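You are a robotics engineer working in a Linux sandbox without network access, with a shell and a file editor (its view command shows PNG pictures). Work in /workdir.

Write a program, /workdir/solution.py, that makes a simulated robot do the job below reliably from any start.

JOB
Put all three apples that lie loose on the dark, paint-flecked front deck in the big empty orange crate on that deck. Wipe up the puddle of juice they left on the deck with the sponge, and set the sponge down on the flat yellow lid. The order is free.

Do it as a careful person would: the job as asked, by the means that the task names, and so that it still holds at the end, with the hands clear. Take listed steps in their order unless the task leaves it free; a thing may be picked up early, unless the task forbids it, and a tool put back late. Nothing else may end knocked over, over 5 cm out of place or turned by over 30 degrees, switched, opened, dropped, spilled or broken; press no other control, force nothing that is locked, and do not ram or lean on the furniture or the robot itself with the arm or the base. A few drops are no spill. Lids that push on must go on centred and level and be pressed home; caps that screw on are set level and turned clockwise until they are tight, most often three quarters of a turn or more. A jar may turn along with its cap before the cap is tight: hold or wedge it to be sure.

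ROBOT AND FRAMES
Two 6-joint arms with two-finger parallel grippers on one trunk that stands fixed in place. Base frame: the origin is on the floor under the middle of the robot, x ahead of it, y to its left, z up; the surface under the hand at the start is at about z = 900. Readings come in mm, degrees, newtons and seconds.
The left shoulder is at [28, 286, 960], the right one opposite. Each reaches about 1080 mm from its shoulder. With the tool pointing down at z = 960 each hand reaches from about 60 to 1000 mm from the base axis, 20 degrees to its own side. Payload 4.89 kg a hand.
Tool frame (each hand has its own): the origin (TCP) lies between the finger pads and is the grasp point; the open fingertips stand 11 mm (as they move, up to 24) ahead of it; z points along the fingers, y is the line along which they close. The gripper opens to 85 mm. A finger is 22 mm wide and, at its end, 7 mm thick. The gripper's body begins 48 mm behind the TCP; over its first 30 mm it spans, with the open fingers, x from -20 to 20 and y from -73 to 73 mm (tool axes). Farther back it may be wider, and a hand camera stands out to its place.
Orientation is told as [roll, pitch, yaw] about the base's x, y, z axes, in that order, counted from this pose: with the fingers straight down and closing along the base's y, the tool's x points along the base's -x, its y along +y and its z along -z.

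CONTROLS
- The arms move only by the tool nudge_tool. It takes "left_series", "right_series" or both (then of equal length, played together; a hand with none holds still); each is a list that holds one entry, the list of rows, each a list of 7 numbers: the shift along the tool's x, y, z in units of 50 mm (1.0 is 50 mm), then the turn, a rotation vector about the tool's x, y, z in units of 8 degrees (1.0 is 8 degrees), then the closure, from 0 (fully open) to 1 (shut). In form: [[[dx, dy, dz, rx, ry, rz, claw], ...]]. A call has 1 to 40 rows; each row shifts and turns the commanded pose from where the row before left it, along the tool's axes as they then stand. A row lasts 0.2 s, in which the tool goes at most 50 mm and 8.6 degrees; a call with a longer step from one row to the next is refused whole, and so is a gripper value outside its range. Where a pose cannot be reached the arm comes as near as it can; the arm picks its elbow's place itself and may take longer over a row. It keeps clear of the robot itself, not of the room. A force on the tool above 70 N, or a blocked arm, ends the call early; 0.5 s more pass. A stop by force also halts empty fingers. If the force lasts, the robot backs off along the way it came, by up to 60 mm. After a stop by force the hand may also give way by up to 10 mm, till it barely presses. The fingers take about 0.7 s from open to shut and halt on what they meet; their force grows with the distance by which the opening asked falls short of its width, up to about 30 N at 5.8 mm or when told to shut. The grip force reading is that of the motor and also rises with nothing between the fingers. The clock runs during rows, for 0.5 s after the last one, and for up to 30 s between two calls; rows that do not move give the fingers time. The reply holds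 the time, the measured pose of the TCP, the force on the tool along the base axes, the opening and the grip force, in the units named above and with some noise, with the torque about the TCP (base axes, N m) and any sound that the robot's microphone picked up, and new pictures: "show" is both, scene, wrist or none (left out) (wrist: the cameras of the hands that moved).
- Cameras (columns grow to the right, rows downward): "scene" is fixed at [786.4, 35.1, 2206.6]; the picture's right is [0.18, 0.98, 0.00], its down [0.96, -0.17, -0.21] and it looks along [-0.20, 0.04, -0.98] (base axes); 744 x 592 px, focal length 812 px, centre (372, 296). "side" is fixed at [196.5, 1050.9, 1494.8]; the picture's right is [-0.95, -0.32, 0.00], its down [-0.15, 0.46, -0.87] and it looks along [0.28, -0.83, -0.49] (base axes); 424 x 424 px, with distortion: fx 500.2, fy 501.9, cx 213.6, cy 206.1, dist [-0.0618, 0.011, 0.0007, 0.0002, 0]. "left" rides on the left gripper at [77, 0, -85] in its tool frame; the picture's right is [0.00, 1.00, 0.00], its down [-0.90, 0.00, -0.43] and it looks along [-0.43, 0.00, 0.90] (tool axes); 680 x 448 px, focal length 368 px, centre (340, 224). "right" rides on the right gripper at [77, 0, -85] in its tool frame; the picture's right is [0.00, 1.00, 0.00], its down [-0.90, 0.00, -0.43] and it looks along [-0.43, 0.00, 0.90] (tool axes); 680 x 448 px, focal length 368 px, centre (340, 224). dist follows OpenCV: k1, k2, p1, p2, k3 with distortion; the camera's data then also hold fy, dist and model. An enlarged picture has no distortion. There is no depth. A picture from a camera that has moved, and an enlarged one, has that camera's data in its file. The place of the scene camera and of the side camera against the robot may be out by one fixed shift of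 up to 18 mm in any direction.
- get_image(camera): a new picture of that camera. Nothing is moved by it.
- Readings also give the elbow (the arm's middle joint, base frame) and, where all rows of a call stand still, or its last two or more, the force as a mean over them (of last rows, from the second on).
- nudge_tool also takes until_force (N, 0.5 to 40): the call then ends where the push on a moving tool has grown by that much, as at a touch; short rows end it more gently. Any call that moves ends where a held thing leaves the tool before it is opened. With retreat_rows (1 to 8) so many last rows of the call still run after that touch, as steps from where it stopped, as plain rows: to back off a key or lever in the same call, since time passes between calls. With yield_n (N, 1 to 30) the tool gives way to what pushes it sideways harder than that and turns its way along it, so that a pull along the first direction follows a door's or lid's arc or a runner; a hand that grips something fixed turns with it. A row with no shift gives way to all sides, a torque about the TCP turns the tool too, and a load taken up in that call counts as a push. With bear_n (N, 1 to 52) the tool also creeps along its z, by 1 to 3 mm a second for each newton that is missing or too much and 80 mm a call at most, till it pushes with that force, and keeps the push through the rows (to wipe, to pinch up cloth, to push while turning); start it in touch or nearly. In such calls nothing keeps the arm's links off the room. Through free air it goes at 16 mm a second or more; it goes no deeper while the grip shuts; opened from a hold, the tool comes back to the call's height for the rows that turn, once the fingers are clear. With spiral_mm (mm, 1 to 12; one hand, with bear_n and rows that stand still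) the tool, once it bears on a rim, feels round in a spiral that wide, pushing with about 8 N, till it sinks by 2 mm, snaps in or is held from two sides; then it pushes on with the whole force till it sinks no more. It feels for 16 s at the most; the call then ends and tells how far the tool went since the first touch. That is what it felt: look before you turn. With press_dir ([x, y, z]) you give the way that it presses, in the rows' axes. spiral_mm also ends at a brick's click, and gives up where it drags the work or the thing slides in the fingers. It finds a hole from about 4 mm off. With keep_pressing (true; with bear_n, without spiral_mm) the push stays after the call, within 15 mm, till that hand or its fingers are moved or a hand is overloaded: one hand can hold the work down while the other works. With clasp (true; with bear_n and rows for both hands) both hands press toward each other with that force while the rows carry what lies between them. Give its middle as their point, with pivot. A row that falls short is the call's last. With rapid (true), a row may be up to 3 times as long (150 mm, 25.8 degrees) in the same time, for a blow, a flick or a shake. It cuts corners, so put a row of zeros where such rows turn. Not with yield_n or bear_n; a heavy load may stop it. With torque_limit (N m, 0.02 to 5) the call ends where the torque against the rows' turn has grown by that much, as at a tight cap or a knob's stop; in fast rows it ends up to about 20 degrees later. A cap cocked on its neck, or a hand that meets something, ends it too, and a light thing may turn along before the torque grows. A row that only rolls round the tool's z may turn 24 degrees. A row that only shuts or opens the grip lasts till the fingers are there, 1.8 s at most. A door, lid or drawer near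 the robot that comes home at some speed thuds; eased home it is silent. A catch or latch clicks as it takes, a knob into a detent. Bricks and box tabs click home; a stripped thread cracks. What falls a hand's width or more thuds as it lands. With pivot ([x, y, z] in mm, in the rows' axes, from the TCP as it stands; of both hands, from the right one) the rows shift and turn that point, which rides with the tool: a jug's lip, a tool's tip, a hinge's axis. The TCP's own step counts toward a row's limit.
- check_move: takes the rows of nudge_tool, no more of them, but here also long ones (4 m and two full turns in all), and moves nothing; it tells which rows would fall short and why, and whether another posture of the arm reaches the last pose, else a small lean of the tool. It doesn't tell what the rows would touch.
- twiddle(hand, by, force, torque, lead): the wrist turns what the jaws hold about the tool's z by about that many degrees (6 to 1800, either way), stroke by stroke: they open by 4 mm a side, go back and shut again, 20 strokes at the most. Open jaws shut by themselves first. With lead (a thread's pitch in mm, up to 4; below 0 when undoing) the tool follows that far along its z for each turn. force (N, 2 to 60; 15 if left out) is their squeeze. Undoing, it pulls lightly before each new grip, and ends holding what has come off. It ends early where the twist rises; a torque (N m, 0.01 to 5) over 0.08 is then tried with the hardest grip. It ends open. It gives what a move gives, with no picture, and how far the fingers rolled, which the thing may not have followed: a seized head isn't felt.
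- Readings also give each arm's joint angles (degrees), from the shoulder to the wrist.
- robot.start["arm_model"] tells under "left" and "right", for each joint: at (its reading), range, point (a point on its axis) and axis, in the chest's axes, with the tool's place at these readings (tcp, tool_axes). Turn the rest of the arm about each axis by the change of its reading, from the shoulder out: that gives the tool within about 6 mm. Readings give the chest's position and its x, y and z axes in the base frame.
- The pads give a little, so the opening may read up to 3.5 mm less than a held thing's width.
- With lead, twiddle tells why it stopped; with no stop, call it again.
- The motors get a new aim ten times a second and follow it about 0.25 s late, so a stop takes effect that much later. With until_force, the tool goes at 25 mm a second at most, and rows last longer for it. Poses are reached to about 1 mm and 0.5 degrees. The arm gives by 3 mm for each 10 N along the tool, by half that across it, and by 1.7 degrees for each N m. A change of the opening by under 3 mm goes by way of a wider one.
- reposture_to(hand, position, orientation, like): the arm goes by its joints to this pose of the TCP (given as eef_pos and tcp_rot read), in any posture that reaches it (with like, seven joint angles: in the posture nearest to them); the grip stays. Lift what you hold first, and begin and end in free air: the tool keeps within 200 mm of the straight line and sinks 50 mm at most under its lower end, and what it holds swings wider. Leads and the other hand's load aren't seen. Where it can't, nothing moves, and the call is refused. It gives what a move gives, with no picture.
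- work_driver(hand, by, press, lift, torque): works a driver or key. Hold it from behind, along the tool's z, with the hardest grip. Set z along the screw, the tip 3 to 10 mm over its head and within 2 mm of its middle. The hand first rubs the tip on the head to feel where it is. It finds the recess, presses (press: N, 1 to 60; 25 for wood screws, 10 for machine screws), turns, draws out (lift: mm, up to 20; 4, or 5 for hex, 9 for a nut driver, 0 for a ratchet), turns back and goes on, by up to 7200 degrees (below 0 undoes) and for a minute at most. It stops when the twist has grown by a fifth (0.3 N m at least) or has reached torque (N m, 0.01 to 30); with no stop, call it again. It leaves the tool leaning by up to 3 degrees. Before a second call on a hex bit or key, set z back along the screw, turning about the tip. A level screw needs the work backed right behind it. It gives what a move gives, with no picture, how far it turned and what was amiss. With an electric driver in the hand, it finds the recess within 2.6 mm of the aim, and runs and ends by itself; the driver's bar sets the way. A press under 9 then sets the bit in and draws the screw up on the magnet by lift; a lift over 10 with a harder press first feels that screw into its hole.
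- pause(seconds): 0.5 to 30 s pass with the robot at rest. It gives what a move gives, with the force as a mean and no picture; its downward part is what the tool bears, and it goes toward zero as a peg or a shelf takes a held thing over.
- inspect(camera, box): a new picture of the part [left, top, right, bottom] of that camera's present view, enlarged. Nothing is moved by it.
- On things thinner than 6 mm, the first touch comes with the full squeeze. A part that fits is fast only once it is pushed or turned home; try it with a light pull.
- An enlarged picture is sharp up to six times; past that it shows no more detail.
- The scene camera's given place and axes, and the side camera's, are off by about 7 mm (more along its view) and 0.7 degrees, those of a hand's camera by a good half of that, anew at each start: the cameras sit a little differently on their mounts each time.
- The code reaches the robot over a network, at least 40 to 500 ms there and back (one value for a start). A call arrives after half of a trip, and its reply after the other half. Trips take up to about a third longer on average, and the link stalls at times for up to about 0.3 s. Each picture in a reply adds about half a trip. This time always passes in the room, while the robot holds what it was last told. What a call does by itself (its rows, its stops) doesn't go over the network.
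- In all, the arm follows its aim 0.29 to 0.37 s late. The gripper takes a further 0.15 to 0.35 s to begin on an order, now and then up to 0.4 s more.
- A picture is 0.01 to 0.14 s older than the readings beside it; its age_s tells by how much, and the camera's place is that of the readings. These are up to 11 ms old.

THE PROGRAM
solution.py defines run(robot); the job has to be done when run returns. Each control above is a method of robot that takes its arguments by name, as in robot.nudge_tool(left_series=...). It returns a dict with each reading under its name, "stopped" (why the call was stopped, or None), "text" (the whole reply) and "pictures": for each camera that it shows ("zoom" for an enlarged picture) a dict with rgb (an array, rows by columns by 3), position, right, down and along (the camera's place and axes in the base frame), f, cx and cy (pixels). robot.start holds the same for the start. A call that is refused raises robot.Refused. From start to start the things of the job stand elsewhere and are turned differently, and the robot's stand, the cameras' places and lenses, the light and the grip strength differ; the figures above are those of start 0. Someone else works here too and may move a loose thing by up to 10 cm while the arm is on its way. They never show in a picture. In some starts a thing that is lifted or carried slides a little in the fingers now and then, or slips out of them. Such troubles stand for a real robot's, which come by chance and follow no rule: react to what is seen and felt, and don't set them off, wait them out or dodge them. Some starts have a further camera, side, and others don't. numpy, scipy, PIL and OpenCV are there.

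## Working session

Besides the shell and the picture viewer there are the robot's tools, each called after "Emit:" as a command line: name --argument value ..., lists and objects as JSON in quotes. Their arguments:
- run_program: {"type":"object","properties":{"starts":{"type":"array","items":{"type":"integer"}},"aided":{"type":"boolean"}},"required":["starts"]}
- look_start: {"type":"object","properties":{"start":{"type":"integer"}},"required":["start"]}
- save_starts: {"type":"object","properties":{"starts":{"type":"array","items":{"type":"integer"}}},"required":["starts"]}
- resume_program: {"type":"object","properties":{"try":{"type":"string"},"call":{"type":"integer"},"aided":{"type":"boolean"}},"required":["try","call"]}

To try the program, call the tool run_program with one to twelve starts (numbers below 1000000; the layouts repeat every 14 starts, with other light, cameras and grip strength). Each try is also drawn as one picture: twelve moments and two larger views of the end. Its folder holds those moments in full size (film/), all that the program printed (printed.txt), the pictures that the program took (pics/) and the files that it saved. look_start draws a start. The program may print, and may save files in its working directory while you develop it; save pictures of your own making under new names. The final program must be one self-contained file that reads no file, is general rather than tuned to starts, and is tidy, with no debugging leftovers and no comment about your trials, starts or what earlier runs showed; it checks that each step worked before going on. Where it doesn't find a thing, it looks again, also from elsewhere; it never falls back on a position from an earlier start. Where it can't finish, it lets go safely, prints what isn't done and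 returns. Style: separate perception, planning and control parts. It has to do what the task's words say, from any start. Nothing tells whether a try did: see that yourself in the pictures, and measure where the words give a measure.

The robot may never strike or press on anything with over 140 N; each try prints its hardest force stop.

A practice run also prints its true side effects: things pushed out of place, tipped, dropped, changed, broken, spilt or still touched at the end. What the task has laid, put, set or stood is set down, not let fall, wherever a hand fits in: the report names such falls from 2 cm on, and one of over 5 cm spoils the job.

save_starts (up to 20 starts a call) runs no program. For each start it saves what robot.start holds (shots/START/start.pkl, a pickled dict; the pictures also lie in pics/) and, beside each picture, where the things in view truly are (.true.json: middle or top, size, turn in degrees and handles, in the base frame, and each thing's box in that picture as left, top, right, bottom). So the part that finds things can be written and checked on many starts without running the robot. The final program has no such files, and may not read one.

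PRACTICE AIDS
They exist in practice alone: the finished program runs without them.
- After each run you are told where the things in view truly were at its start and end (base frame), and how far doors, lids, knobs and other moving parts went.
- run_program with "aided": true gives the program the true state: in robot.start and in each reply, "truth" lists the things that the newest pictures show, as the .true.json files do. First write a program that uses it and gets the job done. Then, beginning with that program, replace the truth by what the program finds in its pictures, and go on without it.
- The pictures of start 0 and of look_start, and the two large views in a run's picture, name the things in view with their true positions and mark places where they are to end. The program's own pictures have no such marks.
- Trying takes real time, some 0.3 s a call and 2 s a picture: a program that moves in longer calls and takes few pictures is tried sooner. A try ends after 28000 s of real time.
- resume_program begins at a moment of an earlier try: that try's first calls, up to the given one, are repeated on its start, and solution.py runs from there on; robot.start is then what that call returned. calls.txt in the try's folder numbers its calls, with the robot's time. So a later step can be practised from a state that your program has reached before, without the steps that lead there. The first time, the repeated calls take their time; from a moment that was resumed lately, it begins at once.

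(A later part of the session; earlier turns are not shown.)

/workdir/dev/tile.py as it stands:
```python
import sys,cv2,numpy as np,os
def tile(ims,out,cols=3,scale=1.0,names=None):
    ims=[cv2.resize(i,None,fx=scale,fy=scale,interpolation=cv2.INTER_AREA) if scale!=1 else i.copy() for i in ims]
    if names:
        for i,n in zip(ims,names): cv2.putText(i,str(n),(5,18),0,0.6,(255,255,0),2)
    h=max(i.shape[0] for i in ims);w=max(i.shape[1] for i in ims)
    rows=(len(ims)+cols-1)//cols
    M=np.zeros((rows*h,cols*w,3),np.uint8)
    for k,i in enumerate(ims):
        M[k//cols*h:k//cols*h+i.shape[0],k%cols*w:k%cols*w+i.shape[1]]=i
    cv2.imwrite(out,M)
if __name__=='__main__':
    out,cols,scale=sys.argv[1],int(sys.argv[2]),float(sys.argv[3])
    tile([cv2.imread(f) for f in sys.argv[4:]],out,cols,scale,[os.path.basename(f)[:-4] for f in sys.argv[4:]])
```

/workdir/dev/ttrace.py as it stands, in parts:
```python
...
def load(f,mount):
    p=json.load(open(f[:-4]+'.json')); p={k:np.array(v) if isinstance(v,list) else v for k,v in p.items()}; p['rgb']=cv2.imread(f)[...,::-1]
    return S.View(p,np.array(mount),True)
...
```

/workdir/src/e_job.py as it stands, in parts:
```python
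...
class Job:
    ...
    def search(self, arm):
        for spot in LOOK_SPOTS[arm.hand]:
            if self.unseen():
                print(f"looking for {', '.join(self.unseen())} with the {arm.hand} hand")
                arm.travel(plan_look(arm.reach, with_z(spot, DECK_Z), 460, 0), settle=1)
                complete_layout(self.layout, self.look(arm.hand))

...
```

```bash
cd /workdir; ls runs/008_start2/film; python3 - <<'E'
import glob,cv2,sys
sys.path.insert(0,'dev')
from tile import tile
ims=[];names=[]
for n in [2,3,4,5,6,7,9,10,11,12,13,14]:
    z=sorted(glob.glob(f'runs/008_start{n}/pics/*_zoom.png'))[1:]
    for f in z: ims.append(cv2.resize(cv2.imread(f),(200,200),interpolation=cv2.INTER_AREA)); names.append(n)
tile(ims,'/tmp/t.png',8,1,names)
E
for n in 2 3 4 5 6 7 9 10 11 12 13 14; do echo == $n; grep -E "stopped|sound|heard" runs/008_start$n/log.txt | awk '{printf "%s ", $1; for(i=1;i<=NF;i++) if ($i ~ /^\[/) {printf "z=%s | ", $(i+2); break}}'; echo; grep -E " [lr] 2  " runs/008_start$n/log.txt | grep -v "grip 0\." | sed 's/.*F /F /' | tr '\n' ';'; echo; done
```

```text
00_0s.png
01_22s.png
02_47s.png
03_64s.png
04_75s.png
05_94s.png
06_107s.png
07_132s.png
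08_147s.png
09_177s.png
10_220s.png
11_236s.png
== 2
30 z=944.1] | 47 z=943.2] | 64 z=943.3] | 79 z=938.3] | 86 z=938.7] | 93 z=938.2] | 103 z=955.5] | 
F [-0.3, 0.1, 0.6] open 75.0 grip 32.1 ;F [-0.8, 0.5, 2.4] open 74.4 grip 32.5 ;F [0.7, 0.1, 0.6] open 74.0 grip 32.0 ;F [-1.0, -0.8, 5.4] open 40.7 grip 8.4 ;
== 3
30 z=943.5] | 47 z=943.8] | 64 z=943.0] | 80 z=938.0] | 88 z=938.1] | 96 z=938.1] | 105 z=954.8] | 
F [-0.2, -0.1, 2.2] open 75.2 grip 39.5 ;F [-0.2, 0.7, 3.2] open 75.5 grip 40.5 ;F [-0.1, 0.8, -0.1] open 73.1 grip 39.5 ;F [-1.1, 0.6, 5.9] open 39.0 grip 8.4 ;
== 4
30 z=943.0] | 47 z=943.9] | 64 z=943.1] | 80 z=938.0] | 88 z=938.0] | 96 z=937.7] | 105 z=954.4] | 
F [1.3, 0.7, 3.0] open 76.4 grip 20.4 ;F [-0.3, -0.9, 2.2] open 75.0 grip 20.6 ;F [0.0, -0.2, 0.1] open 77.6 grip 20.9 ;F [0.0, -0.8, 5.6] open 40.6 grip 8.5 ;
== 5
30 z=943.9] | 47 z=944.0] | 64 z=943.9] | 81 z=938.6] | 89 z=938.4] | 97 z=938.2] | 106 z=955.5] | 
F [-1.0, 0.3, 1.1] open 76.0 grip 37.1 ;F [-0.4, 0.4, 2.0] open 74.1 grip 37.8 ;F [0.5, 0.4, -0.3] open 73.5 grip 37.7 ;F [-0.4, -0.4, 5.3] open 40.6 grip 8.1 ;
== 6
30 z=944.7] | 47 z=943.6] | 64 z=943.3] | 79 z=939.7] | 86 z=939.9] | 93 z=939.9] | 102 z=956.7] | 
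F [-0.4, 0.7, 2.3] open 74.8 grip 23.4 ;F [0.7, 0.0, -1.2] open 74.9 grip 23.1 ;F [-0.4, 0.1, -0.7] open 77.1 grip 23.9 ;F [0.2, -0.6, 4.6] open 41.1 grip 8.2 ;
== 7
36 z=945.5] | 53 z=943.8] | 70 z=943.0] | 85 z=938.1] | 92 z=937.6] | 99 z=937.7] | 109 z=955.0] | 
F [-0.1, 0.3, 0.1] open 74.4 grip 33.1 ;F [0.2, -0.2, 0.7] open 74.3 grip 32.8 ;F [0.4, -0.2, 0.0] open 78.4 grip 33.2 ;F [0.6, 0.3, 4.8] open 40.1 grip 9.1 ;
== 9
36 z=943.9] | 53 z=943.6] | 70 z=945.1] | 87 z=940.1] | 95 z=939.7] | 103 z=940.1] | 112 z=957.1] | 
F [0.9, -0.5, 0.2] open 74.4 grip 34.3 ;F [-0.4, 0.7, 2.5] open 76.0 grip 35.8 ;F [-1.0, -0.3, 2.8] open 76.3 grip 34.9 ;F [-0.3, 0.0, 5.3] open 39.6 grip 8.1 ;
== 10
30 z=943.5] | 47 z=943.1] | 64 z=945.2] | 81 z=939.5] | 89 z=939.6] | 97 z=939.2] | 106 z=956.4] | 
F [0.1, 0.9, -0.4] open 77.8 grip 33.4 ;F [0.1, -0.8, 2.3] open 75.8 grip 33.7 ;F [-0.6, -0.2, 2.5] open 78.6 grip 33.5 ;F [0.6, 0.6, 4.7] open 40.5 grip 7.8 ;
== 11
30 z=944.6] | 47 z=943.7] | 64 z=943.1] | 79 z=939.0] | 86 z=939.1] | 93 z=939.6] | 103 z=956.7] | 
F [0.2, 0.2, 2.9] open 75.3 grip 34.9 ;F [0.2, 0.0, 2.8] open 74.8 grip 34.9 ;F [0.1, -0.5, 2.1] open 73.3 grip 35.4 ;F [-0.9, -0.3, 5.0] open 40.6 grip 8.5 ;
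== 12
30 z=943.8] | 47 z=947.2] | 64 z=944.9] | 79 z=939.5] | 86 z=939.7] | 93 z=939.4] | 102 z=956.9] | 
F [-0.7, 0.8, 3.0] open 77.2 grip 21.2 ;F [0.4, -0.2, 0.9] open 74.4 grip 22.1 ;F [-0.1, 1.5, 0.6] open 74.9 grip 21.7 ;F [-0.6, -0.4, 5.9] open 41.2 grip 7.7 ;
== 13
30 z=944.2] | 47 z=943.6] | 64 z=943.6] | 79 z=937.1] | 86 z=937.1] | 93 z=937.0] | 103 z=953.9] | 
F [0.1, 0.9, 2.1] open 74.6 grip 38.0 ;F [-0.9, -0.5, 0.7] open 76.0 grip 37.2 ;F [0.6, 0.7, 3.2] open 78.3 grip 38.2 ;F [-0.2, -0.6, 5.7] open 40.5 grip 8.9 ;
== 14
30 z=942.9] | 47 z=942.2] | 64 z=943.6] | 79 z=937.1] | 86 z=936.6] | 93 z=936.9] | 103 z=953.8] | 
F [-0.3, -0.4, 1.3] open 75.6 grip 21.1 ;F [-0.1, -0.1, 0.4] open 74.7 grip 21.5 ;F [-1.1, -2.0, 2.9] open 75.5 grip 21.3 ;F [0.0, 0.5, 5.0] open 41.7 grip 8.3 ;
```

View /tmp/t.png

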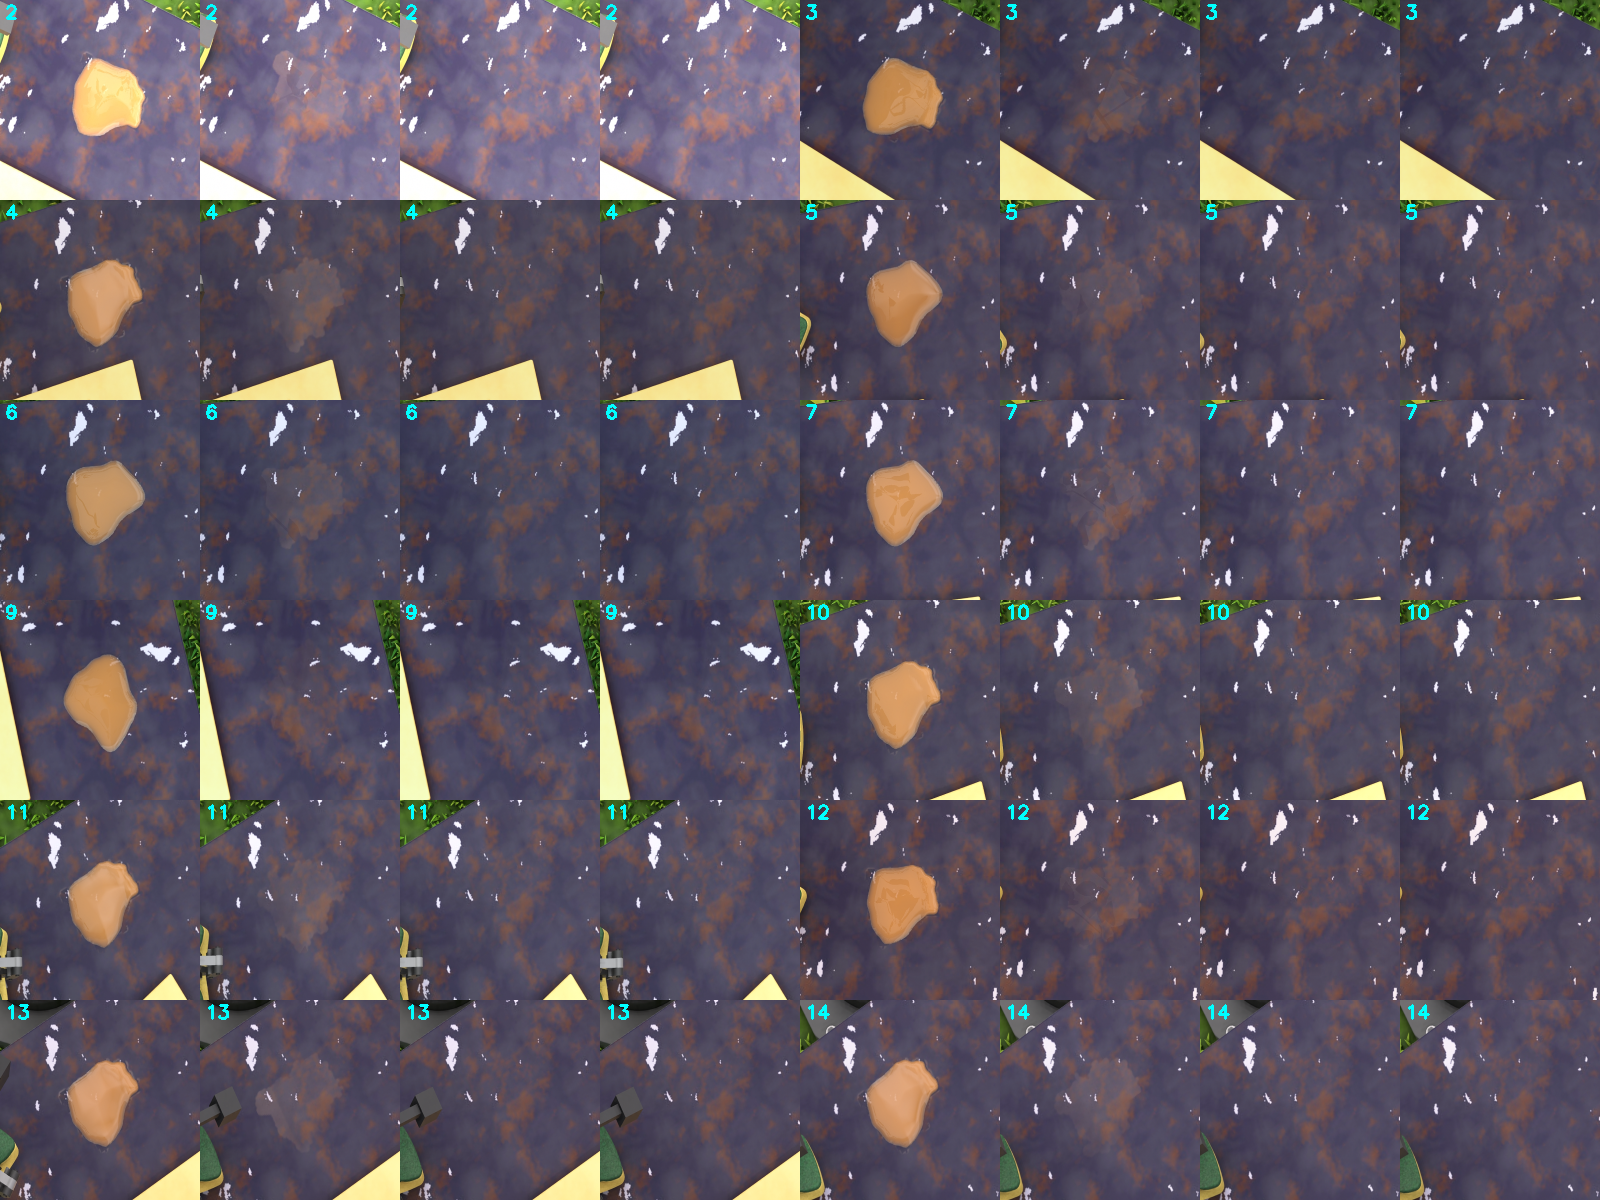

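Emit:
run_program --starts '[101,215,342,478,563,690,777,834,955,1021,1186,1299]'

```text
start 101: the program ran to its end; ended at 231 s after 110 calls; force stops 0; side effects: none; picture: runs/009_start101/film.png
truly, at the start (base frame, mm): apple middle [466.0, 73.0, 938.0], turned 79.0 degrees; crate middle [634.0, 505.0, 950.0], turned 14.0 degrees; apple middle [612.0, 56.0, 936.0], turned -160.0 degrees; apple middle [719.0, 60.0, 936.0], turned 90.0 degrees; sponge middle [427.0, -283.0, 916.0]; crate lid middle [771.0, -143.0, 907.0], turned 178.0 degrees
truly, at the end (base frame, mm): apple middle [634.0, 507.0, 945.0], turned 78.0 degrees; crate middle [634.0, 505.0, 950.0], turned 14.0 degrees; apple middle [753.0, 558.0, 943.0], turned -130.0 degrees; apple middle [555.0, 407.0, 943.0], turned 0.0 degrees; sponge middle [772.0, -145.0, 930.0]; crate lid middle [771.0, -143.0, 907.0], turned 178.0 degrees
cameras calibrated, matches: {'scene': 224, 'left': 733, 'right': 564}
an apple is set down in the crate
an apple is set down in the crate
an apple is set down in the crate
a round of wiping took juice off 6986 mm2
a round of wiping took juice off 7323 mm2
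a round of wiping took juice off 0 mm2
the sponge is set down on the lid
the job is done

start 215: the program ran to its end; ended at 262 s after 111 calls; force stops 0; side effects: none; picture: runs/009_start215/film.png
truly, at the start (base frame, mm): apple middle [528.0, 34.0, 938.0], turned -51.0 degrees; crate middle [665.0, 384.0, 950.0], turned -5.0 degrees; apple middle [667.0, 27.0, 936.0], turned 49.0 degrees; apple middle [788.0, 11.0, 936.0], turned 180.0 degrees; sponge middle [553.0, -284.0, 916.0]; crate lid middle [885.0, -263.0, 907.0], turned 0.0 degrees
truly, at the end (base frame, mm): apple middle [664.0, 384.0, 945.0], turned -51.0 degrees; crate middle [665.0, 384.0, 950.0], turned -5.0 degrees; apple middle [791.0, 399.0, 943.0], turned 49.0 degrees; apple middle [537.0, 369.0, 943.0], turned 120.0 degrees; sponge middle [887.0, -264.0, 930.0]; crate lid middle [885.0, -263.0, 907.0], turned 0.0 degrees
cameras calibrated, matches: {'scene': 304, 'left': 575, 'right': 631}
an apple is set down in the crate
an apple is set down in the crate
an apple is set down in the crate
a round of wiping took juice off 7208 mm2
a round of wiping took juice off 6828 mm2
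a round of wiping took juice off 0 mm2
the sponge is set down on the lid
the job is done

start 342: the program ran to its end; ended at 225 s after 107 calls; force stops 0; side effects: none; picture: runs/009_start342/film.png
truly, at the start (base frame, mm): apple middle [484.0, -50.0, 938.0], turned 156.0 degrees; crate middle [601.0, 319.0, 950.0], turned -101.0 degrees; apple middle [606.0, -35.0, 936.0], turned 63.0 degrees; apple middle [736.0, -46.0, 936.0], turned -110.0 degrees; sponge middle [472.0, -327.0, 916.0]; crate lid middle [806.0, -291.0, 907.0], turned 92.0 degrees
truly, at the end (base frame, mm): apple middle [600.0, 319.0, 945.0], turned 155.0 degrees; crate middle [601.0, 319.0, 950.0], turned -101.0 degrees; apple middle [629.0, 443.0, 943.0], turned 91.0 degrees; apple middle [633.0, 213.0, 943.0], turned -139.0 degrees; sponge middle [808.0, -290.0, 930.0]; crate lid middle [806.0, -291.0, 907.0], turned 92.0 degrees
cameras calibrated, matches: {'scene': 274, 'left': 297, 'right': 574}
an apple is set down in the crate
an apple is set down in the crate
an apple is set down in the crate
a round of wiping took juice off 7165 mm2
a round of wiping took juice off 6810 mm2
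a round of wiping took juice off 0 mm2
the sponge is set down on the lid
the job is done

start 478: the program ran to its end; ended at 239 s after 108 calls; force stops 0; side effects: none; picture: runs/009_start478/film.png
truly, at the start (base frame, mm): apple middle [500.0, 50.0, 938.0], turned 90.0 degrees; crate middle [639.0, 446.0, 950.0], turned -163.0 degrees; apple middle [624.0, 86.0, 936.0], turned 91.0 degrees; apple middle [745.0, 73.0, 936.0], turned 169.0 degrees; sponge middle [595.0, -279.0, 916.0]; crate lid middle [790.0, -180.0, 907.0], turned 90.0 degrees
truly, at the end (base frame, mm): apple middle [639.0, 450.0, 945.0], turned 89.0 degrees; crate middle [639.0, 446.0, 950.0], turned -163.0 degrees; apple middle [758.0, 487.0, 943.0], turned 91.0 degrees; apple middle [521.0, 411.0, 943.0], turned -130.0 degrees; sponge middle [792.0, -185.0, 930.0]; crate lid middle [790.0, -180.0, 907.0], turned 90.0 degrees
cameras calibrated, matches: {'scene': 159, 'left': 554, 'right': 496}
an apple is set down in the crate
an apple is set down in the crate
an apple is set down in the crate
a round of wiping took juice off 6994 mm2
a round of wiping took juice off 7103 mm2
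a round of wiping took juice off 0 mm2
the sponge is set down on the lid
the job is done

start 563: the program ran to its end; ended at 245 s after 110 calls; force stops 0; side effects: none; picture: runs/009_start563/film.png
truly, at the start (base frame, mm): apple middle [466.0, 73.0, 938.0], turned 79.0 degrees; crate middle [634.0, 505.0, 950.0], turned 14.0 degrees; apple middle [612.0, 56.0, 936.0], turned -160.0 degrees; apple middle [719.0, 60.0, 936.0], turned 90.0 degrees; sponge middle [427.0, -283.0, 916.0]; crate lid middle [771.0, -143.0, 907.0], turned 178.0 degrees
truly, at the end (base frame, mm): apple middle [634.0, 506.0, 945.0], turned 78.0 degrees; crate middle [634.0, 505.0, 950.0], turned 14.0 degrees; apple middle [741.0, 481.0, 943.0], turned -160.0 degrees; apple middle [552.0, 408.0, 943.0], turned 0.0 degrees; sponge middle [771.0, -144.0, 930.0]; crate lid middle [771.0, -143.0, 907.0], turned 178.0 degrees
cameras calibrated, matches: {'scene': 116, 'left': 470, 'right': 479}
an apple is set down in the crate
an apple is set down in the crate
an apple is set down in the crate
a round of wiping took juice off 6991 mm2
a round of wiping took juice off 6618 mm2
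a round of wiping took juice off 0 mm2
the sponge is set down on the lid
the job is done

start 690: the program ran to its end; ended at 244 s after 110 calls; force stops 0; side effects: none; picture: runs/009_start690/film.png
truly, at the start (base frame, mm): apple middle [500.0, -50.0, 938.0], turned 90.0 degrees; crate middle [632.0, 304.0, 950.0], turned 96.0 degrees; apple middle [642.0, -23.0, 936.0], turned -167.0 degrees; apple middle [794.0, -37.0, 936.0], turned -15.0 degrees; sponge middle [491.0, -396.0, 916.0]; crate lid middle [799.0, -305.0, 907.0], turned 0.0 degrees
truly, at the end (base frame, mm): apple middle [626.0, 307.0, 945.0], turned 95.0 degrees; crate middle [632.0, 304.0, 950.0], turned 96.0 degrees; apple middle [597.0, 426.0, 943.0], turned -168.0 degrees; apple middle [646.0, 181.0, 943.0], turned -15.0 degrees; sponge middle [799.0, -306.0, 930.0]; crate lid middle [799.0, -305.0, 907.0], turned 0.0 degrees
cameras calibrated, matches: {'scene': 155, 'left': 343, 'right': 470}
an apple is set down in the crate
an apple is set down in the crate
an apple is set down in the crate
a round of wiping took juice off 7046 mm2
a round of wiping took juice off 6807 mm2
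a round of wiping took juice off 0 mm2
the sponge is set down on the lid
the job is done

start 777: the program ran to its end; ended at 254 s after 108 calls; force stops 0; side effects: none; picture: runs/009_start777/film.png
truly, at the start (base frame, mm): apple middle [510.0, -24.0, 938.0], turned 5.0 degrees; crate middle [625.0, 322.0, 950.0], turned 90.0 degrees; apple middle [650.0, 13.0, 936.0], turned 163.0 degrees; apple middle [769.0, 10.0, 936.0], turned 90.0 degrees; sponge middle [543.0, -271.0, 916.0]; crate lid middle [790.0, -230.0, 907.0], turned 90.0 degrees
truly, at the end (base frame, mm): apple middle [627.0, 321.0, 945.0], turned 4.0 degrees; crate middle [625.0, 322.0, 950.0], turned 90.0 degrees; apple middle [652.0, 445.0, 943.0], turned 163.0 degrees; apple middle [675.0, 219.0, 943.0], turned 0.0 degrees; sponge middle [792.0, -231.0, 930.0]; crate lid middle [790.0, -230.0, 907.0], turned 90.0 degrees
cameras calibrated, matches: {'scene': 81, 'left': 214, 'right': 283}
an apple is set down in the crate
an apple is set down in the crate
an apple is set down in the crate
a round of wiping took juice off 7167 mm2
a round of wiping took juice off 7294 mm2
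a round of wiping took juice off 0 mm2
the sponge is set down on the lid
the job is done

start 834: the program ran to its end; ended at 254 s after 110 calls; force stops 0; side effects: none; picture: runs/009_start834/film.png
truly, at the start (base frame, mm): apple middle [514.0, 52.0, 938.0], turned -100.0 degrees; crate middle [625.0, 372.0, 950.0], turned 90.0 degrees; apple middle [627.0, 50.0, 936.0], turned 90.0 degrees; apple middle [769.0, 60.0, 936.0], turned 90.0 degrees; sponge middle [519.0, -241.0, 916.0]; crate lid middle [801.0, -154.0, 907.0], turned 177.0 degrees
truly, at the end (base frame, mm): apple middle [624.0, 370.0, 945.0], turned -100.0 degrees; crate middle [625.0, 372.0, 950.0], turned 90.0 degrees; apple middle [600.0, 495.0, 943.0], turned 90.0 degrees; apple middle [703.0, 443.0, 943.0], turned 30.0 degrees; sponge middle [801.0, -154.0, 930.0]; crate lid middle [801.0, -154.0, 907.0], turned 177.0 degrees
cameras calibrated, matches: {'scene': 299, 'left': 488, 'right': 728}
an apple is set down in the crate
an apple is set down in the crate
an apple is set down in the crate
a round of wiping took juice off 6996 mm2
a round of wiping took juice off 6444 mm2
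a round of wiping took juice off 0 mm2
the sponge is set down on the lid
the job is done

start 955: the program ran to its end; ended at 275 s after 110 calls; force stops 0; side effects: none; picture: runs/009_start955/film.png
truly, at the start (base frame, mm): apple middle [466.0, 73.0, 938.0], turned 79.0 degrees; crate middle [633.0, 506.0, 950.0], turned 14.0 degrees; apple middle [612.0, 56.0, 936.0], turned -160.0 degrees; apple middle [719.0, 60.0, 936.0], turned 90.0 degrees; sponge middle [427.0, -283.0, 916.0]; crate lid middle [771.0, -143.0, 907.0], turned 178.0 degrees
truly, at the end (base frame, mm): apple middle [633.0, 505.0, 945.0], turned 78.0 degrees; crate middle [633.0, 506.0, 950.0], turned 14.0 degrees; apple middle [752.0, 557.0, 943.0], turned -130.0 degrees; apple middle [552.0, 413.0, 943.0], turned 3.0 degrees; sponge middle [771.0, -142.0, 930.0]; crate lid middle [771.0, -143.0, 907.0], turned 178.0 degrees
cameras calibrated, matches: {'scene': 321, 'left': 584, 'right': 419}
an apple is set down in the crate
an apple is set down in the crate
an apple is set down in the crate
a round of wiping took juice off 7043 mm2
a round of wiping took juice off 6902 mm2
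a round of wiping took juice off 0 mm2
the sponge is set down on the lid
the job is done

start 1021: the program ran to its end; ended at 255 s after 108 calls; force stops 0; side effects: none; picture: runs/009_start1021/film.png
truly, at the start (base frame, mm): apple middle [503.0, 32.0, 938.0], turned 4.0 degrees; crate middle [625.0, 372.0, 950.0], turned 90.0 degrees; apple middle [627.0, 50.0, 936.0], turned 90.0 degrees; apple middle [769.0, 60.0, 936.0], turned 90.0 degrees; sponge middle [598.0, -290.0, 916.0]; crate lid middle [790.0, -180.0, 907.0], turned 90.0 degrees
truly, at the end (base frame, mm): apple middle [624.0, 373.0, 945.0], turned 4.0 degrees; crate middle [625.0, 372.0, 950.0], turned 90.0 degrees; apple middle [599.0, 498.0, 943.0], turned 90.0 degrees; apple middle [700.0, 274.0, 943.0], turned 30.0 degrees; sponge middle [790.0, -180.0, 930.0]; crate lid middle [790.0, -180.0, 907.0], turned 90.0 degrees
cameras calibrated, matches: {'scene': 113, 'left': 337, 'right': 318}
an apple is set down in the crate
an apple is set down in the crate
an apple is set down in the crate
a round of wiping took juice off 7000 mm2
a round of wiping took juice off 6535 mm2
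a round of wiping took juice off 0 mm2
the sponge is set down on the lid
the job is done

start 1186: the program ran to its end; ended at 247 s after 112 calls; force stops 0; side effects: none; picture: runs/009_start1186/film.png
truly, at the start (base frame, mm): apple middle [491.0, -11.0, 938.0], turned -67.0 degrees; crate middle [625.0, 322.0, 950.0], turned 90.0 degrees; apple middle [612.0, 6.0, 936.0], turned -59.0 degrees; apple middle [769.0, 10.0, 936.0], turned 90.0 degrees; sponge middle [481.0, -303.0, 916.0]; crate lid middle [787.0, -247.0, 907.0], turned -90.0 degrees
truly, at the end (base frame, mm): apple middle [625.0, 324.0, 945.0], turned -64.0 degrees; crate middle [625.0, 322.0, 950.0], turned 90.0 degrees; apple middle [625.0, 446.0, 943.0], turned -89.0 degrees; apple middle [698.0, 222.0, 943.0], turned 30.0 degrees; sponge middle [789.0, -246.0, 930.0]; crate lid middle [787.0, -247.0, 907.0], turned -90.0 degrees
cameras calibrated, matches: {'scene': 137, 'left': 289, 'right': 481}
an apple is set down in the crate
an apple is set down in the crate
an apple is set down in the crate
a round of wiping took juice off 7020 mm2
a round of wiping took juice off 6509 mm2
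a round of wiping took juice off 0 mm2
the sponge is set down on the lid
the job is done

start 1299: the program ran to its end; ended at 231 s after 108 calls; force stops 0; side effects: none; picture: runs/009_start1299/film.png
truly, at the start (base frame, mm): apple middle [500.0, -1.0, 938.0], turned 90.0 degrees; crate middle [611.0, 317.0, 950.0], turned 2.0 degrees; apple middle [612.0, -1.0, 936.0], turned -85.0 degrees; apple middle [714.0, 18.0, 936.0], turned 99.0 degrees; sponge middle [582.0, -341.0, 916.0]; crate lid middle [817.0, -254.0, 907.0], turned -80.0 degrees
truly, at the end (base frame, mm): apple middle [610.0, 321.0, 945.0], turned 86.0 degrees; crate middle [611.0, 317.0, 950.0], turned 2.0 degrees; apple middle [736.0, 326.0, 943.0], turned -85.0 degrees; apple middle [509.0, 392.0, 943.0], turned -167.0 degrees; sponge middle [818.0, -254.0, 930.0]; crate lid middle [817.0, -254.0, 907.0], turned -80.0 degrees
cameras calibrated, matches: {'scene': 155, 'left': 435, 'right': 512}
an apple is set down in the crate
an apple is set down in the crate
an apple is set down in the crate
a round of wiping took juice off 6968 mm2
a round of wiping took juice off 6572 mm2
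a round of wiping took juice off 0 mm2
the sponge is set down on the lid
the job is done
```

```bash
cd /workdir && cat > dev/chk.py <<'E'
import sys,re,glob,json,numpy as np,pickle,os
np.set_printoptions(precision=0,suppress=True,linewidth=200)
def vecs(l): return [np.array([float(x) for x in v.replace(',',' ').split()]) for v in re.findall(r'\[([-\d\., ]+)\]',l)]
for d in sorted(sum((glob.glob(f'runs/{a}_start*') for a in sys.argv[1:]),[])):
    n=int(d.split('start')[1]); T=json.load(open(f'shots/{n%14}/pics/000_scene.true.json'))
    T=T if isinstance(T,list) else T.get('things',T)
    C=[np.array(t['centre']) for t in T if t['name'] in('apple','sponge')]
    out=[];st=[];prev=0;ops=[]
    for l in open(d+'/log.txt'):
        m=re.search(r'open ([\d.]+) grip ([\d.]+)',l)
        if not m: continue
        g=float(m[2]); v=vecs(l)
        if g>2 and prev<2:
            out.append(min((v[0][:2]-c[:2] for c in C),key=np.linalg.norm)); ops.append([])
        if g>2: ops[-1].append(float(m[1]))
        if 'stopped' in l: st.append(round(v[0][2]))
        prev=g
    print(d[5:],*out,'| touch',*st,'| dopen',*['%.1f'%np.ptp(o) for o in ops])
E
ls shots/0/pics; python3 dev/chk.py 008 009
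```

```text
000_left.json
000_left.png
000_left.true.json
000_right.json
000_right.png
000_right.true.json
000_scene.json
000_scene.png
000_scene.true.json
000_side.json
000_side.png
000_side.true.json
008_start10 [-1.  0.] [-1. -1.] [-2. -0.] [-0.  0.] | touch 944 943 945 940 940 939 956 | dopen 0.0 0.0 0.0 1.1
008_start11 [0. 1.] [-2.  0.] [-1.  1.] [1. 1.] | touch 945 944 943 939 939 940 957 | dopen 0.0 0.0 0.0 0.8
008_start12 [-0.  0.] [-0. -0.] [-2.  1.] [1. 1.] | touch 944 947 945 940 940 939 957 | dopen 0.0 0.6 1.7 2.0
008_start13 [ 2. -2.] [2. 1.] [ 0. -1.] [0. 1.] | touch 944 944 944 937 937 937 954 | dopen 0.0 0.0 0.0 1.1
008_start14 [ 3. -1.] [0. 1.] [1. 1.] [ 1. -0.] | touch 943 942 944 937 937 937 954 | dopen 0.5 0.0 0.8 1.3
008_start2 [2. 2.] [ 2. -0.] [ 0. -0.] [-1.  1.] | touch 944 943 943 938 939 938 956 | dopen 0.0 0.0 0.0 1.1
008_start3 [ 1. -1.] [-2.  0.] [-3.  1.] [-1.  0.] | touch 944 944 943 938 938 938 955 | dopen 0.5 0.0 0.0 1.1
008_start4 [0. 1.] [-2.  1.] [ 0. -1.] [1. 0.] | touch 943 944 943 938 938 938 954 | dopen 0.0 0.0 0.0 1.9
008_start5 [-0. -0.] [ 1. -3.] [-0. -2.] [-0. -1.] | touch 944 944 944 939 938 938 956 | dopen 0.0 0.0 0.0 0.6
008_start6 [2. 1.] [1. 0.] [ 0. -1.] [ 0. -0.] | touch 945 944 943 940 940 940 957 | dopen 0.0 0.0 0.0 1.3
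008_start7 [2. 1.] [-1.  1.] [-0.  2.] [1. 0.] | touch 946 944 943 938 938 938 955 | dopen 0.0 0.0 0.2 1.2
008_start9 [-1. -1.] [0. 2.] [-2.  1.] [1. 1.] | touch 944 944 945 940 940 940 957 | dopen 0.0 0.0 0.0 1.6
009_start101 [ 1. -0.] [-1.  1.] [-1.  0.] [-1. -1.] | touch 943 943 943 940 939 940 956 | dopen 0.0 0.0 0.0 1.4
009_start1021 [2. 0.] [1. 0.] [ 0. -0.] [-0.  1.] | touch 943 944 944 938 938 938 955 | dopen 0.0 0.0 0.0 0.8
009_start1186 [1. 0.] [ 1. -1.] [-2.  2.] [ 2. -2.] | touch 1004 944 943 945 941 940 940 957 | dopen 1.0 0.2 0.0 1.1
009_start1299 [0. 2.] [-3. -0.] [-3.  1.] [-1.  0.] | touch 946 943 945 938 938 938 955 | dopen 0.5 0.0 0.7 1.2
009_start215 [-0.  1.] [ 1. -1.] [-0. -1.] [-0.  0.] | touch 943 945 944 938 938 938 956 | dopen 0.0 0.0 0.0 1.6
009_start342 [-0.  0.] [0. 0.] [-0. -0.] [0. 1.] | touch 944 943 944 940 941 940 958 | dopen 0.0 0.2 0.0 0.9
009_start478 [2. 2.] [2. 1.] [-1.  0.] [1. 0.] | touch 943 944 944 938 938 938 955 | dopen 0.0 0.0 0.0 1.0
009_start563 [-0. -0.] [-2.  1.] [-1.  1.] [ 1. -0.] | touch 942 944 943 940 941 940 957 | dopen 0.0 0.0 0.0 1.6
009_start690 [0. 2.] [-1. -0.] [2. 0.] [-0.  0.] | touch 948 944 944 940 940 940 957 | dopen 2.0 0.7 0.0 1.4
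009_start777 [2. 0.] [0. 2.] [-1.  0.] [-0.  1.] | touch 943 944 943 938 938 938 955 | dopen 0.0 0.0 0.0 1.0
009_start834 [ 0. -2.] [ 1. -0.] [-2. -0.] [1. 1.] | touch 944 948 944 939 939 939 956 | dopen 0.0 0.8 0.0 1.0
009_start955 [-0. -1.] [-2.  2.] [-2.  1.] [2. 0.] | touch 943 944 947 940 939 939 956 | dopen 0.0 0.0 1.2 1.0
```

```bash
cd /workdir && sed -n 20,45p runs/009_start1186/log.txt | cut -c1-200; echo; sed -n 20,42p runs/009_start690/log.txt | cut -c1-200; echo; grep -A26 -n "grip planned" runs/008_start12/log.txt | sed -n 23,70p | cut -c1-200; head -50 runs/009_start1186/calls.txt | cut -c1-200 | tail -25
```

```text
17 get_image {'camera': 'scene'}
18 t 40.8 l 17  [529.9, -11.3, 1080.2] [0.1, 8.1, -0.3] F [-0.3, 0.2, -0.7] open 85.3 grip 0.1 
19 get_image {'camera': 'left'}
   apple [492.2 -11.6 937. ] grip point [492.2 -11.2 937. ] w 84.1..87.0 at 115, across 84.6
   grip planned [492.2 -11.6 936.    6.9  -4.   30. ]
20 t 44.2 l 8  [488.1, -19.3, 1065.4] [4.1, -7.0, 30.0] F [-0.4, -0.1, -0.5] open 85.3 grip 0.1 
21 t 46.0 l 5  [486.8, -19.8, 1005.2] [4.1, -7.0, 29.5] F [0.1, 0.0, 0.1] open 85.3 grip 0.0 
22 get_image {'camera': 'left'}
   apple [495.3  -8.3 936. ] grip point [495.3  -8.3 936. ] w 67.8..85.9 at 40, across 85.3
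23 t 48.4 l 7 {'until_force': 6} [488.0, -15.8, 978.1] [3.7, -6.7, 30.1] F [0.3, 0.3, 0.0] open 85.3 grip 0.1 
24 t 50.2 l 5 {'until_force': 6} [490.8, -11.9, 955.5] [4.1, -7.0, 29.5] F [0.1, -0.6, 0.0] open 85.3 grip 0.0 
25 t 52.0 l 5 {'until_force': 6} [491.6, -11.8, 936.3] [4.1, -7.0, 29.5] F [0.2, -0.2, 0.2] open 85.3 grip 0.0 
26 t 54.2 l 2  [491.9, -11.9, 936.6] [4.1, -7.0, 29.8] F [-0.4, 0.3, 3.1] open 78.4 grip 30.5 
27 t 56.4 l 7  [489.6, -13.7, 1064.9] [4.1, -7.0, 29.8] F [-0.1, -0.4, -3.0] open 78.4 grip 30.2 
28 t 59.9 l 14  [625.3, 325.3, 1063.7] [4.1, -7.0, 29.8] F [0.3, -0.4, -2.4] open 78.4 grip 30.5 
29 get_image {'camera': 'scene'}
30 t 64.2 l 31 {'until_force': 3} [624.3, 324.6, 1003.8] [4.1, -7.0, 29.8] F [0.6, 0.2, -2.5] open 77.4 grip 28.1 stopped in row 15 (left hand): the force on the tool changed by as much as was asked; 
31 t 68.1 l 18 {'until_force': 3} [623.5, 324.1, 943.9] [4.1, -7.0, 29.8] F [0.3, 0.1, -2.2] open 77.7 grip 28.1 stopped in row 16 (left hand): the force on the tool changed by as much as was asked; t
32 t 69.7 l 2  [623.5, 324.1, 944.0] [4.1, -7.0, 29.8] F [-0.7, 0.0, -0.1] open 85.1 grip 0.0 
33 t 71.7 l 6  [623.9, 325.2, 1066.4] [4.1, -7.0, 29.8] F [-0.2, 0.5, -0.8] open 85.1 grip 0.1 
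34 t 74.6 l 11  [388.2, 588.7, 1198.6] [-0.3, 0.1, -0.1] F [0.3, 0.5, 0.4] open 85.1 grip 0.1 
35 get_image {'camera': 'scene'}
36 t 80.0 l 18  [666.1, 4.5, 1078.5] [0.2, 7.9, 0.1] F [-0.4, 0.8, 0.3] open 85.1 grip 0.0 
37 get_image {'camera': 'left'}
   apple [611.4   4.6 937. ] grip point [611.4   4.2 937. ] w 74.6..77.9 at 165, across 77.8
   grip planned [611.4   4.6 936.    0.    0.   90. ]

17 get_image {'camera': 'scene'}
18 t 41.4 l 18  [545.7, -51.0, 1083.5] [0.0, 8.0, 0.0] F [-0.5, 0.0, -0.5] open 85.0 grip 0.1 
19 get_image {'camera': 'left'}
   apple [501.3 -48.8 937. ] grip point [501.3 -48.7 937. ] w 84.3..88.0 at 85, across 84.4
   grip planned [501.3 -48.8 936.    0.    0.    0. ]
20 t 44.1 l 4  [500.1, -48.7, 1065.0] [0.0, 0.2, 0.0] F [0.4, 0.8, 0.2] open 85.0 grip 0.1 
21 t 45.9 l 5  [500.4, -48.6, 1005.0] [0.0, 0.2, -0.1] F [0.1, -0.5, 0.2] open 85.0 grip 0.0 
22 get_image {'camera': 'left'}
   apple [505.4 -48.8 936. ] grip point [505.4 -48.8 936. ] w 79.2..86.6 at 175, across 86.6
23 t 48.5 l 7 {'until_force': 6} [502.6, -48.7, 978.1] [0.1, -0.3, -0.1] F [0.4, -0.1, 0.1] open 85.0 grip 0.0 
24 t 50.3 l 5 {'until_force': 6} [500.7, -48.9, 955.5] [-0.4, 0.2, -0.1] F [0.0, -0.5, -0.3] open 85.0 grip 0.1 
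25 t 52.1 l 5 {'until_force': 6} [500.6, -49.4, 936.2] [0.0, -0.2, 0.3] F [0.7, 0.1, -0.1] open 85.0 grip 0.1 
26 t 54.6 l 2  [500.5, -49.5, 937.0] [0.0, -0.2, 0.4] F [0.1, 1.0, 2.8] open 76.2 grip 24.3 
27 t 56.6 l 6  [500.2, -49.5, 1064.4] [0.1, -0.2, 0.4] F [0.3, 0.8, -2.4] open 76.2 grip 24.7 
28 t 60.2 l 14  [633.9, 306.2, 1065.3] [0.0, 0.0, -0.2] F [0.1, 0.2, -1.2] open 74.2 grip 20.8 
29 get_image {'camera': 'scene'}
30 t 67.4 l 32 {'until_force': 3} [633.6, 305.4, 947.5] [0.0, 0.1, 0.3] F [-0.6, -0.3, -2.5] open 74.2 grip 21.1 stopped in row 29 (left hand): the force on the tool changed by as much as was asked; t
31 t 68.8 l 2  [633.6, 305.5, 947.5] [0.0, 0.1, 0.3] F [-0.2, 0.2, -0.1] open 85.2 grip 0.0 
32 t 70.9 l 6  [635.9, 305.4, 1064.1] [0.0, 0.0, 0.3] F [0.2, 0.3, -0.2] open 85.2 grip 0.1 
33 t 73.9 l 11  [390.8, 589.7, 1202.3] [0.1, 0.0, -0.3] F [0.1, 0.7, 0.5] open 85.2 grip 0.1 
34 get_image {'camera': 'scene'}
35 t 79.8 l 19  [689.8, -19.3, 1078.8] [-0.1, 8.2, 0.2] F [0.5, 0.1, 1.1] open 85.2 grip 0.0 
36 get_image {'camera': 'left'}

46-38 t 93.4 l 5  [627.9, 1.2, 1006.0] [0.0, 0.2, 39.8] F [0.5, -0.1, 0.1] open 85.1 grip 0.1 
47-39 get_image {'camera': 'left'}
48-   apple [625.8  -0.4 936. ] grip point [626.1  -0.8 936. ] w 71.3..73.8 at 35, across 73.7
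49-40 t 96.2 l 7 {'until_force': 6} [628.1, 0.1, 977.5] [0.1, -0.3, 40.2] F [-0.2, -0.2, 0.5] open 85.1 grip 0.0 
50-41 t 98.2 l 5 {'until_force': 6} [627.3, 0.7, 955.6] [0.1, -0.3, 40.2] F [0.8, -0.2, -0.8] open 85.1 grip 0.0 
51-42 t 100.2 l 5 {'until_force': 6} [626.8, -0.3, 937.0] [0.1, 0.4, 39.7] F [-0.1, 0.1, -0.7] open 85.1 grip 0.1 
52-43 t 102.6 l 2  [626.8, -0.3, 937.1] [0.1, 0.4, 39.7] F [0.4, -0.2, 0.9] open 74.4 grip 22.1 
53-44 t 104.8 l 6  [627.9, -0.1, 1064.3] [0.1, 0.4, 39.7] F [0.1, 0.2, -2.7] open 74.4 grip 21.9 
54-45 t 109.6 l 19  [571.7, 516.1, 1063.2] [-0.4, 0.1, 70.0] F [0.4, -0.3, -1.8] open 73.8 grip 19.9 
55-46 get_image {'camera': 'scene'}
56-47 t 117.0 l 31 {'until_force': 3} [576.1, 513.1, 947.2] [0.1, 0.0, 70.1] F [0.1, 0.7, -1.4] open 73.9 grip 19.9 stopped in row 28 (left hand): the force on the tool changed by as much as was asked
57-48 t 118.7 l 2  [576.1, 513.2, 947.4] [0.0, 0.0, 70.1] F [0.0, 0.3, 0.5] open 85.2 grip 0.0 
58-49 t 120.9 l 6  [575.8, 513.1, 1064.4] [0.0, 0.0, 70.1] F [-0.1, -0.1, 0.3] open 85.2 grip 0.1 
59-50 t 124.0 l 11  [390.0, 590.5, 1199.8] [-0.1, 0.1, -0.2] F [0.4, -0.1, -0.1] open 85.2 grip 0.0 
60-51 get_image {'camera': 'scene'}
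61-52 t 129.9 l 18  [767.6, 72.0, 1080.5] [0.2, 7.9, 60.2] F [-0.1, -0.5, -0.6] open 85.2 grip 0.1 
62-53 get_image {'camera': 'left'}
63-   apple [743.7  27.5 937. ] grip point [743.4  27.6 937. ] w 75.9..79.1 at 130, across 76.3
64:   grip planned [743.7  27.5 936.    0.    0.   40. ]
65-54 t 133.0 l 6  [745.5, 26.6, 1066.5] [-0.1, -0.1, 40.0] F [0.6, 0.1, -0.4] open 85.2 grip 0.0 
66-55 t 134.9 l 5  [744.1, 26.5, 1006.3] [0.0, -0.1, 40.0] F [-0.3, 0.0, -0.3] open 85.2 grip 0.1 
67-56 get_image {'camera': 'left'}
68-   apple [741.8  26.  936. ] grip point [741.9  25.8 936. ] w 72.5..75.5 at 30, across 75.5
69-57 t 137.9 l 7 {'until_force': 6} [743.2, 27.6, 977.0] [0.0, -0.1, 40.0] F [-0.1, 0.5, 0.9] open 85.2 grip 0.1 
70-58 t 139.8 l 5 {'until_force': 6} [744.2, 27.5, 955.4] [0.0, 0.0, 40.0] F [0.0, 0.0, -0.9] open 85.2 grip 0.1 
71-59 t 141.8 l 5 {'until_force': 6} [743.5, 27.2, 936.7] [0.0, -0.1, 40.0] F [-0.2, -0.5, -0.1] open 85.2 grip 0.1 
72-60 t 144.2 l 2  [743.4, 27.1, 937.2] [0.0, -0.1, 40.0] F [-0.1, 1.5, 0.6] open 74.9 grip 21.7 
73-61 t 146.4 l 6  [742.9, 28.1, 1064.0] [0.0, 0.0, 40.0] F [0.2, -0.1, -2.7] open 74.9 grip 21.6 
74-62 t 149.6 l 11  [697.3, 301.1, 1064.9] [-0.4, -0.1, 10.3] F [0.2, 0.0, -1.9] open 74.9 grip 21.6 
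75-63 get_image {'camera': 'scene'}
76-64 t 157.1 l 32 {'until_force': 3} [697.8, 299.9, 944.9] [0.1, -0.1, 9.9] F [-0.9, -0.8, -1.4] open 73.2 grip 18.8 stopped in row 29 (left hand): the force on the tool changed by as much as was ask
77-65 t 158.9 l 2  [697.9, 300.0, 945.0] [0.1, -0.1, 9.9] F [0.9, -1.1, -0.2] open 85.3 grip 0.1 
78-66 t 161.1 l 6  [698.5, 299.4, 1065.1] [0.1, -0.1, 9.9] F [0.1, -0.5, -1.1] open 85.3 grip 0.0 
79-67 t 164.5 l 12  [389.6, 590.1, 1201.3] [-0.2, 0.0, 0.1] F [-0.5, 0.9, 0.8] open 85.3 grip 0.2 
80-68 get_image {'camera': 'scene'}
81-69 t 168.9 r 10  [559.6, -353.0, 1063.8] [0.1, 0.2, 55.1] F [-0.2, -0.5, 0.4] open 85.0 grip 0.0 
82-70 t 170.9 r 5  [556.6, -352.2, 1003.3] [-0.2, 0.0, 54.8] F [-0.3, -0.2, -0.2] open 85.0 grip 0.0 
83-71 get_image {'camera': 'right'}
84-72 t 173.0 r 3  [557.2, -353.2, 962.8] [0.0, 0.0, 56.5] F [0.6, 0.1, -0.5] open 85.0 grip 0.0 
85-73 t 175.4 r 7 {'until_force': 4} [557.9, -351.2, 933.9] [0.0, 0.0, 56.5] F [0.8, 0.5, -0.3] open 85.0 grip 0.1 
86-74 t 179.4 r 2  [558.6, -351.0, 935.9] [0.2, -0.1, 56.5] F [-0.6, -0.4, 5.9] open 41.2 grip 7.7 
87-75 t 180.7 r 1  [558.1, -353.1, 965.1] [0.2, -0.2, 56.5] F [-0.6, -0.5, 0.4] open 39.8 grip 5.9 
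88-76 t 181.8 r 1  [547.9, -323.4, 964.8] [0.0, 0.3, 56.5] F [0.0, -0.3, -0.3] open 39.8 grip 5.7 
89-77 inspect {'camera': 'scene', 'box': [194, 227, 307, 338]}
90-78 t 185.3 r 6  [595.7, -204.6, 968.2] [0.0, 0.0, 54.7] F [0.5, -0.3, 0.1] open 39.8 grip 6.3 
26 54.2 s nudge_tool
27 56.4 s nudge_tool
28 59.9 s nudge_tool
29 60.1 s get_image
30 64.2 s nudge_tool
31 68.1 s nudge_tool
32 69.7 s nudge_tool
33 71.7 s nudge_tool
34 74.6 s nudge_tool
35 74.8 s get_image
36 80.0 s nudge_tool
37 80.2 s get_image
38 84.6 s nudge_tool
39 86.3 s nudge_tool
40 86.5 s get_image
41 88.8 s nudge_tool
42 90.5 s nudge_tool
43 92.3 s nudge_tool
44 94.5 s nudge_tool
45 96.7 s nudge_tool
46 100.7 s nudge_tool
47 100.9 s get_image
48 107.9 s nudge_tool
49 109.5 s nudge_tool
50 111.5 s nudge_tool
```

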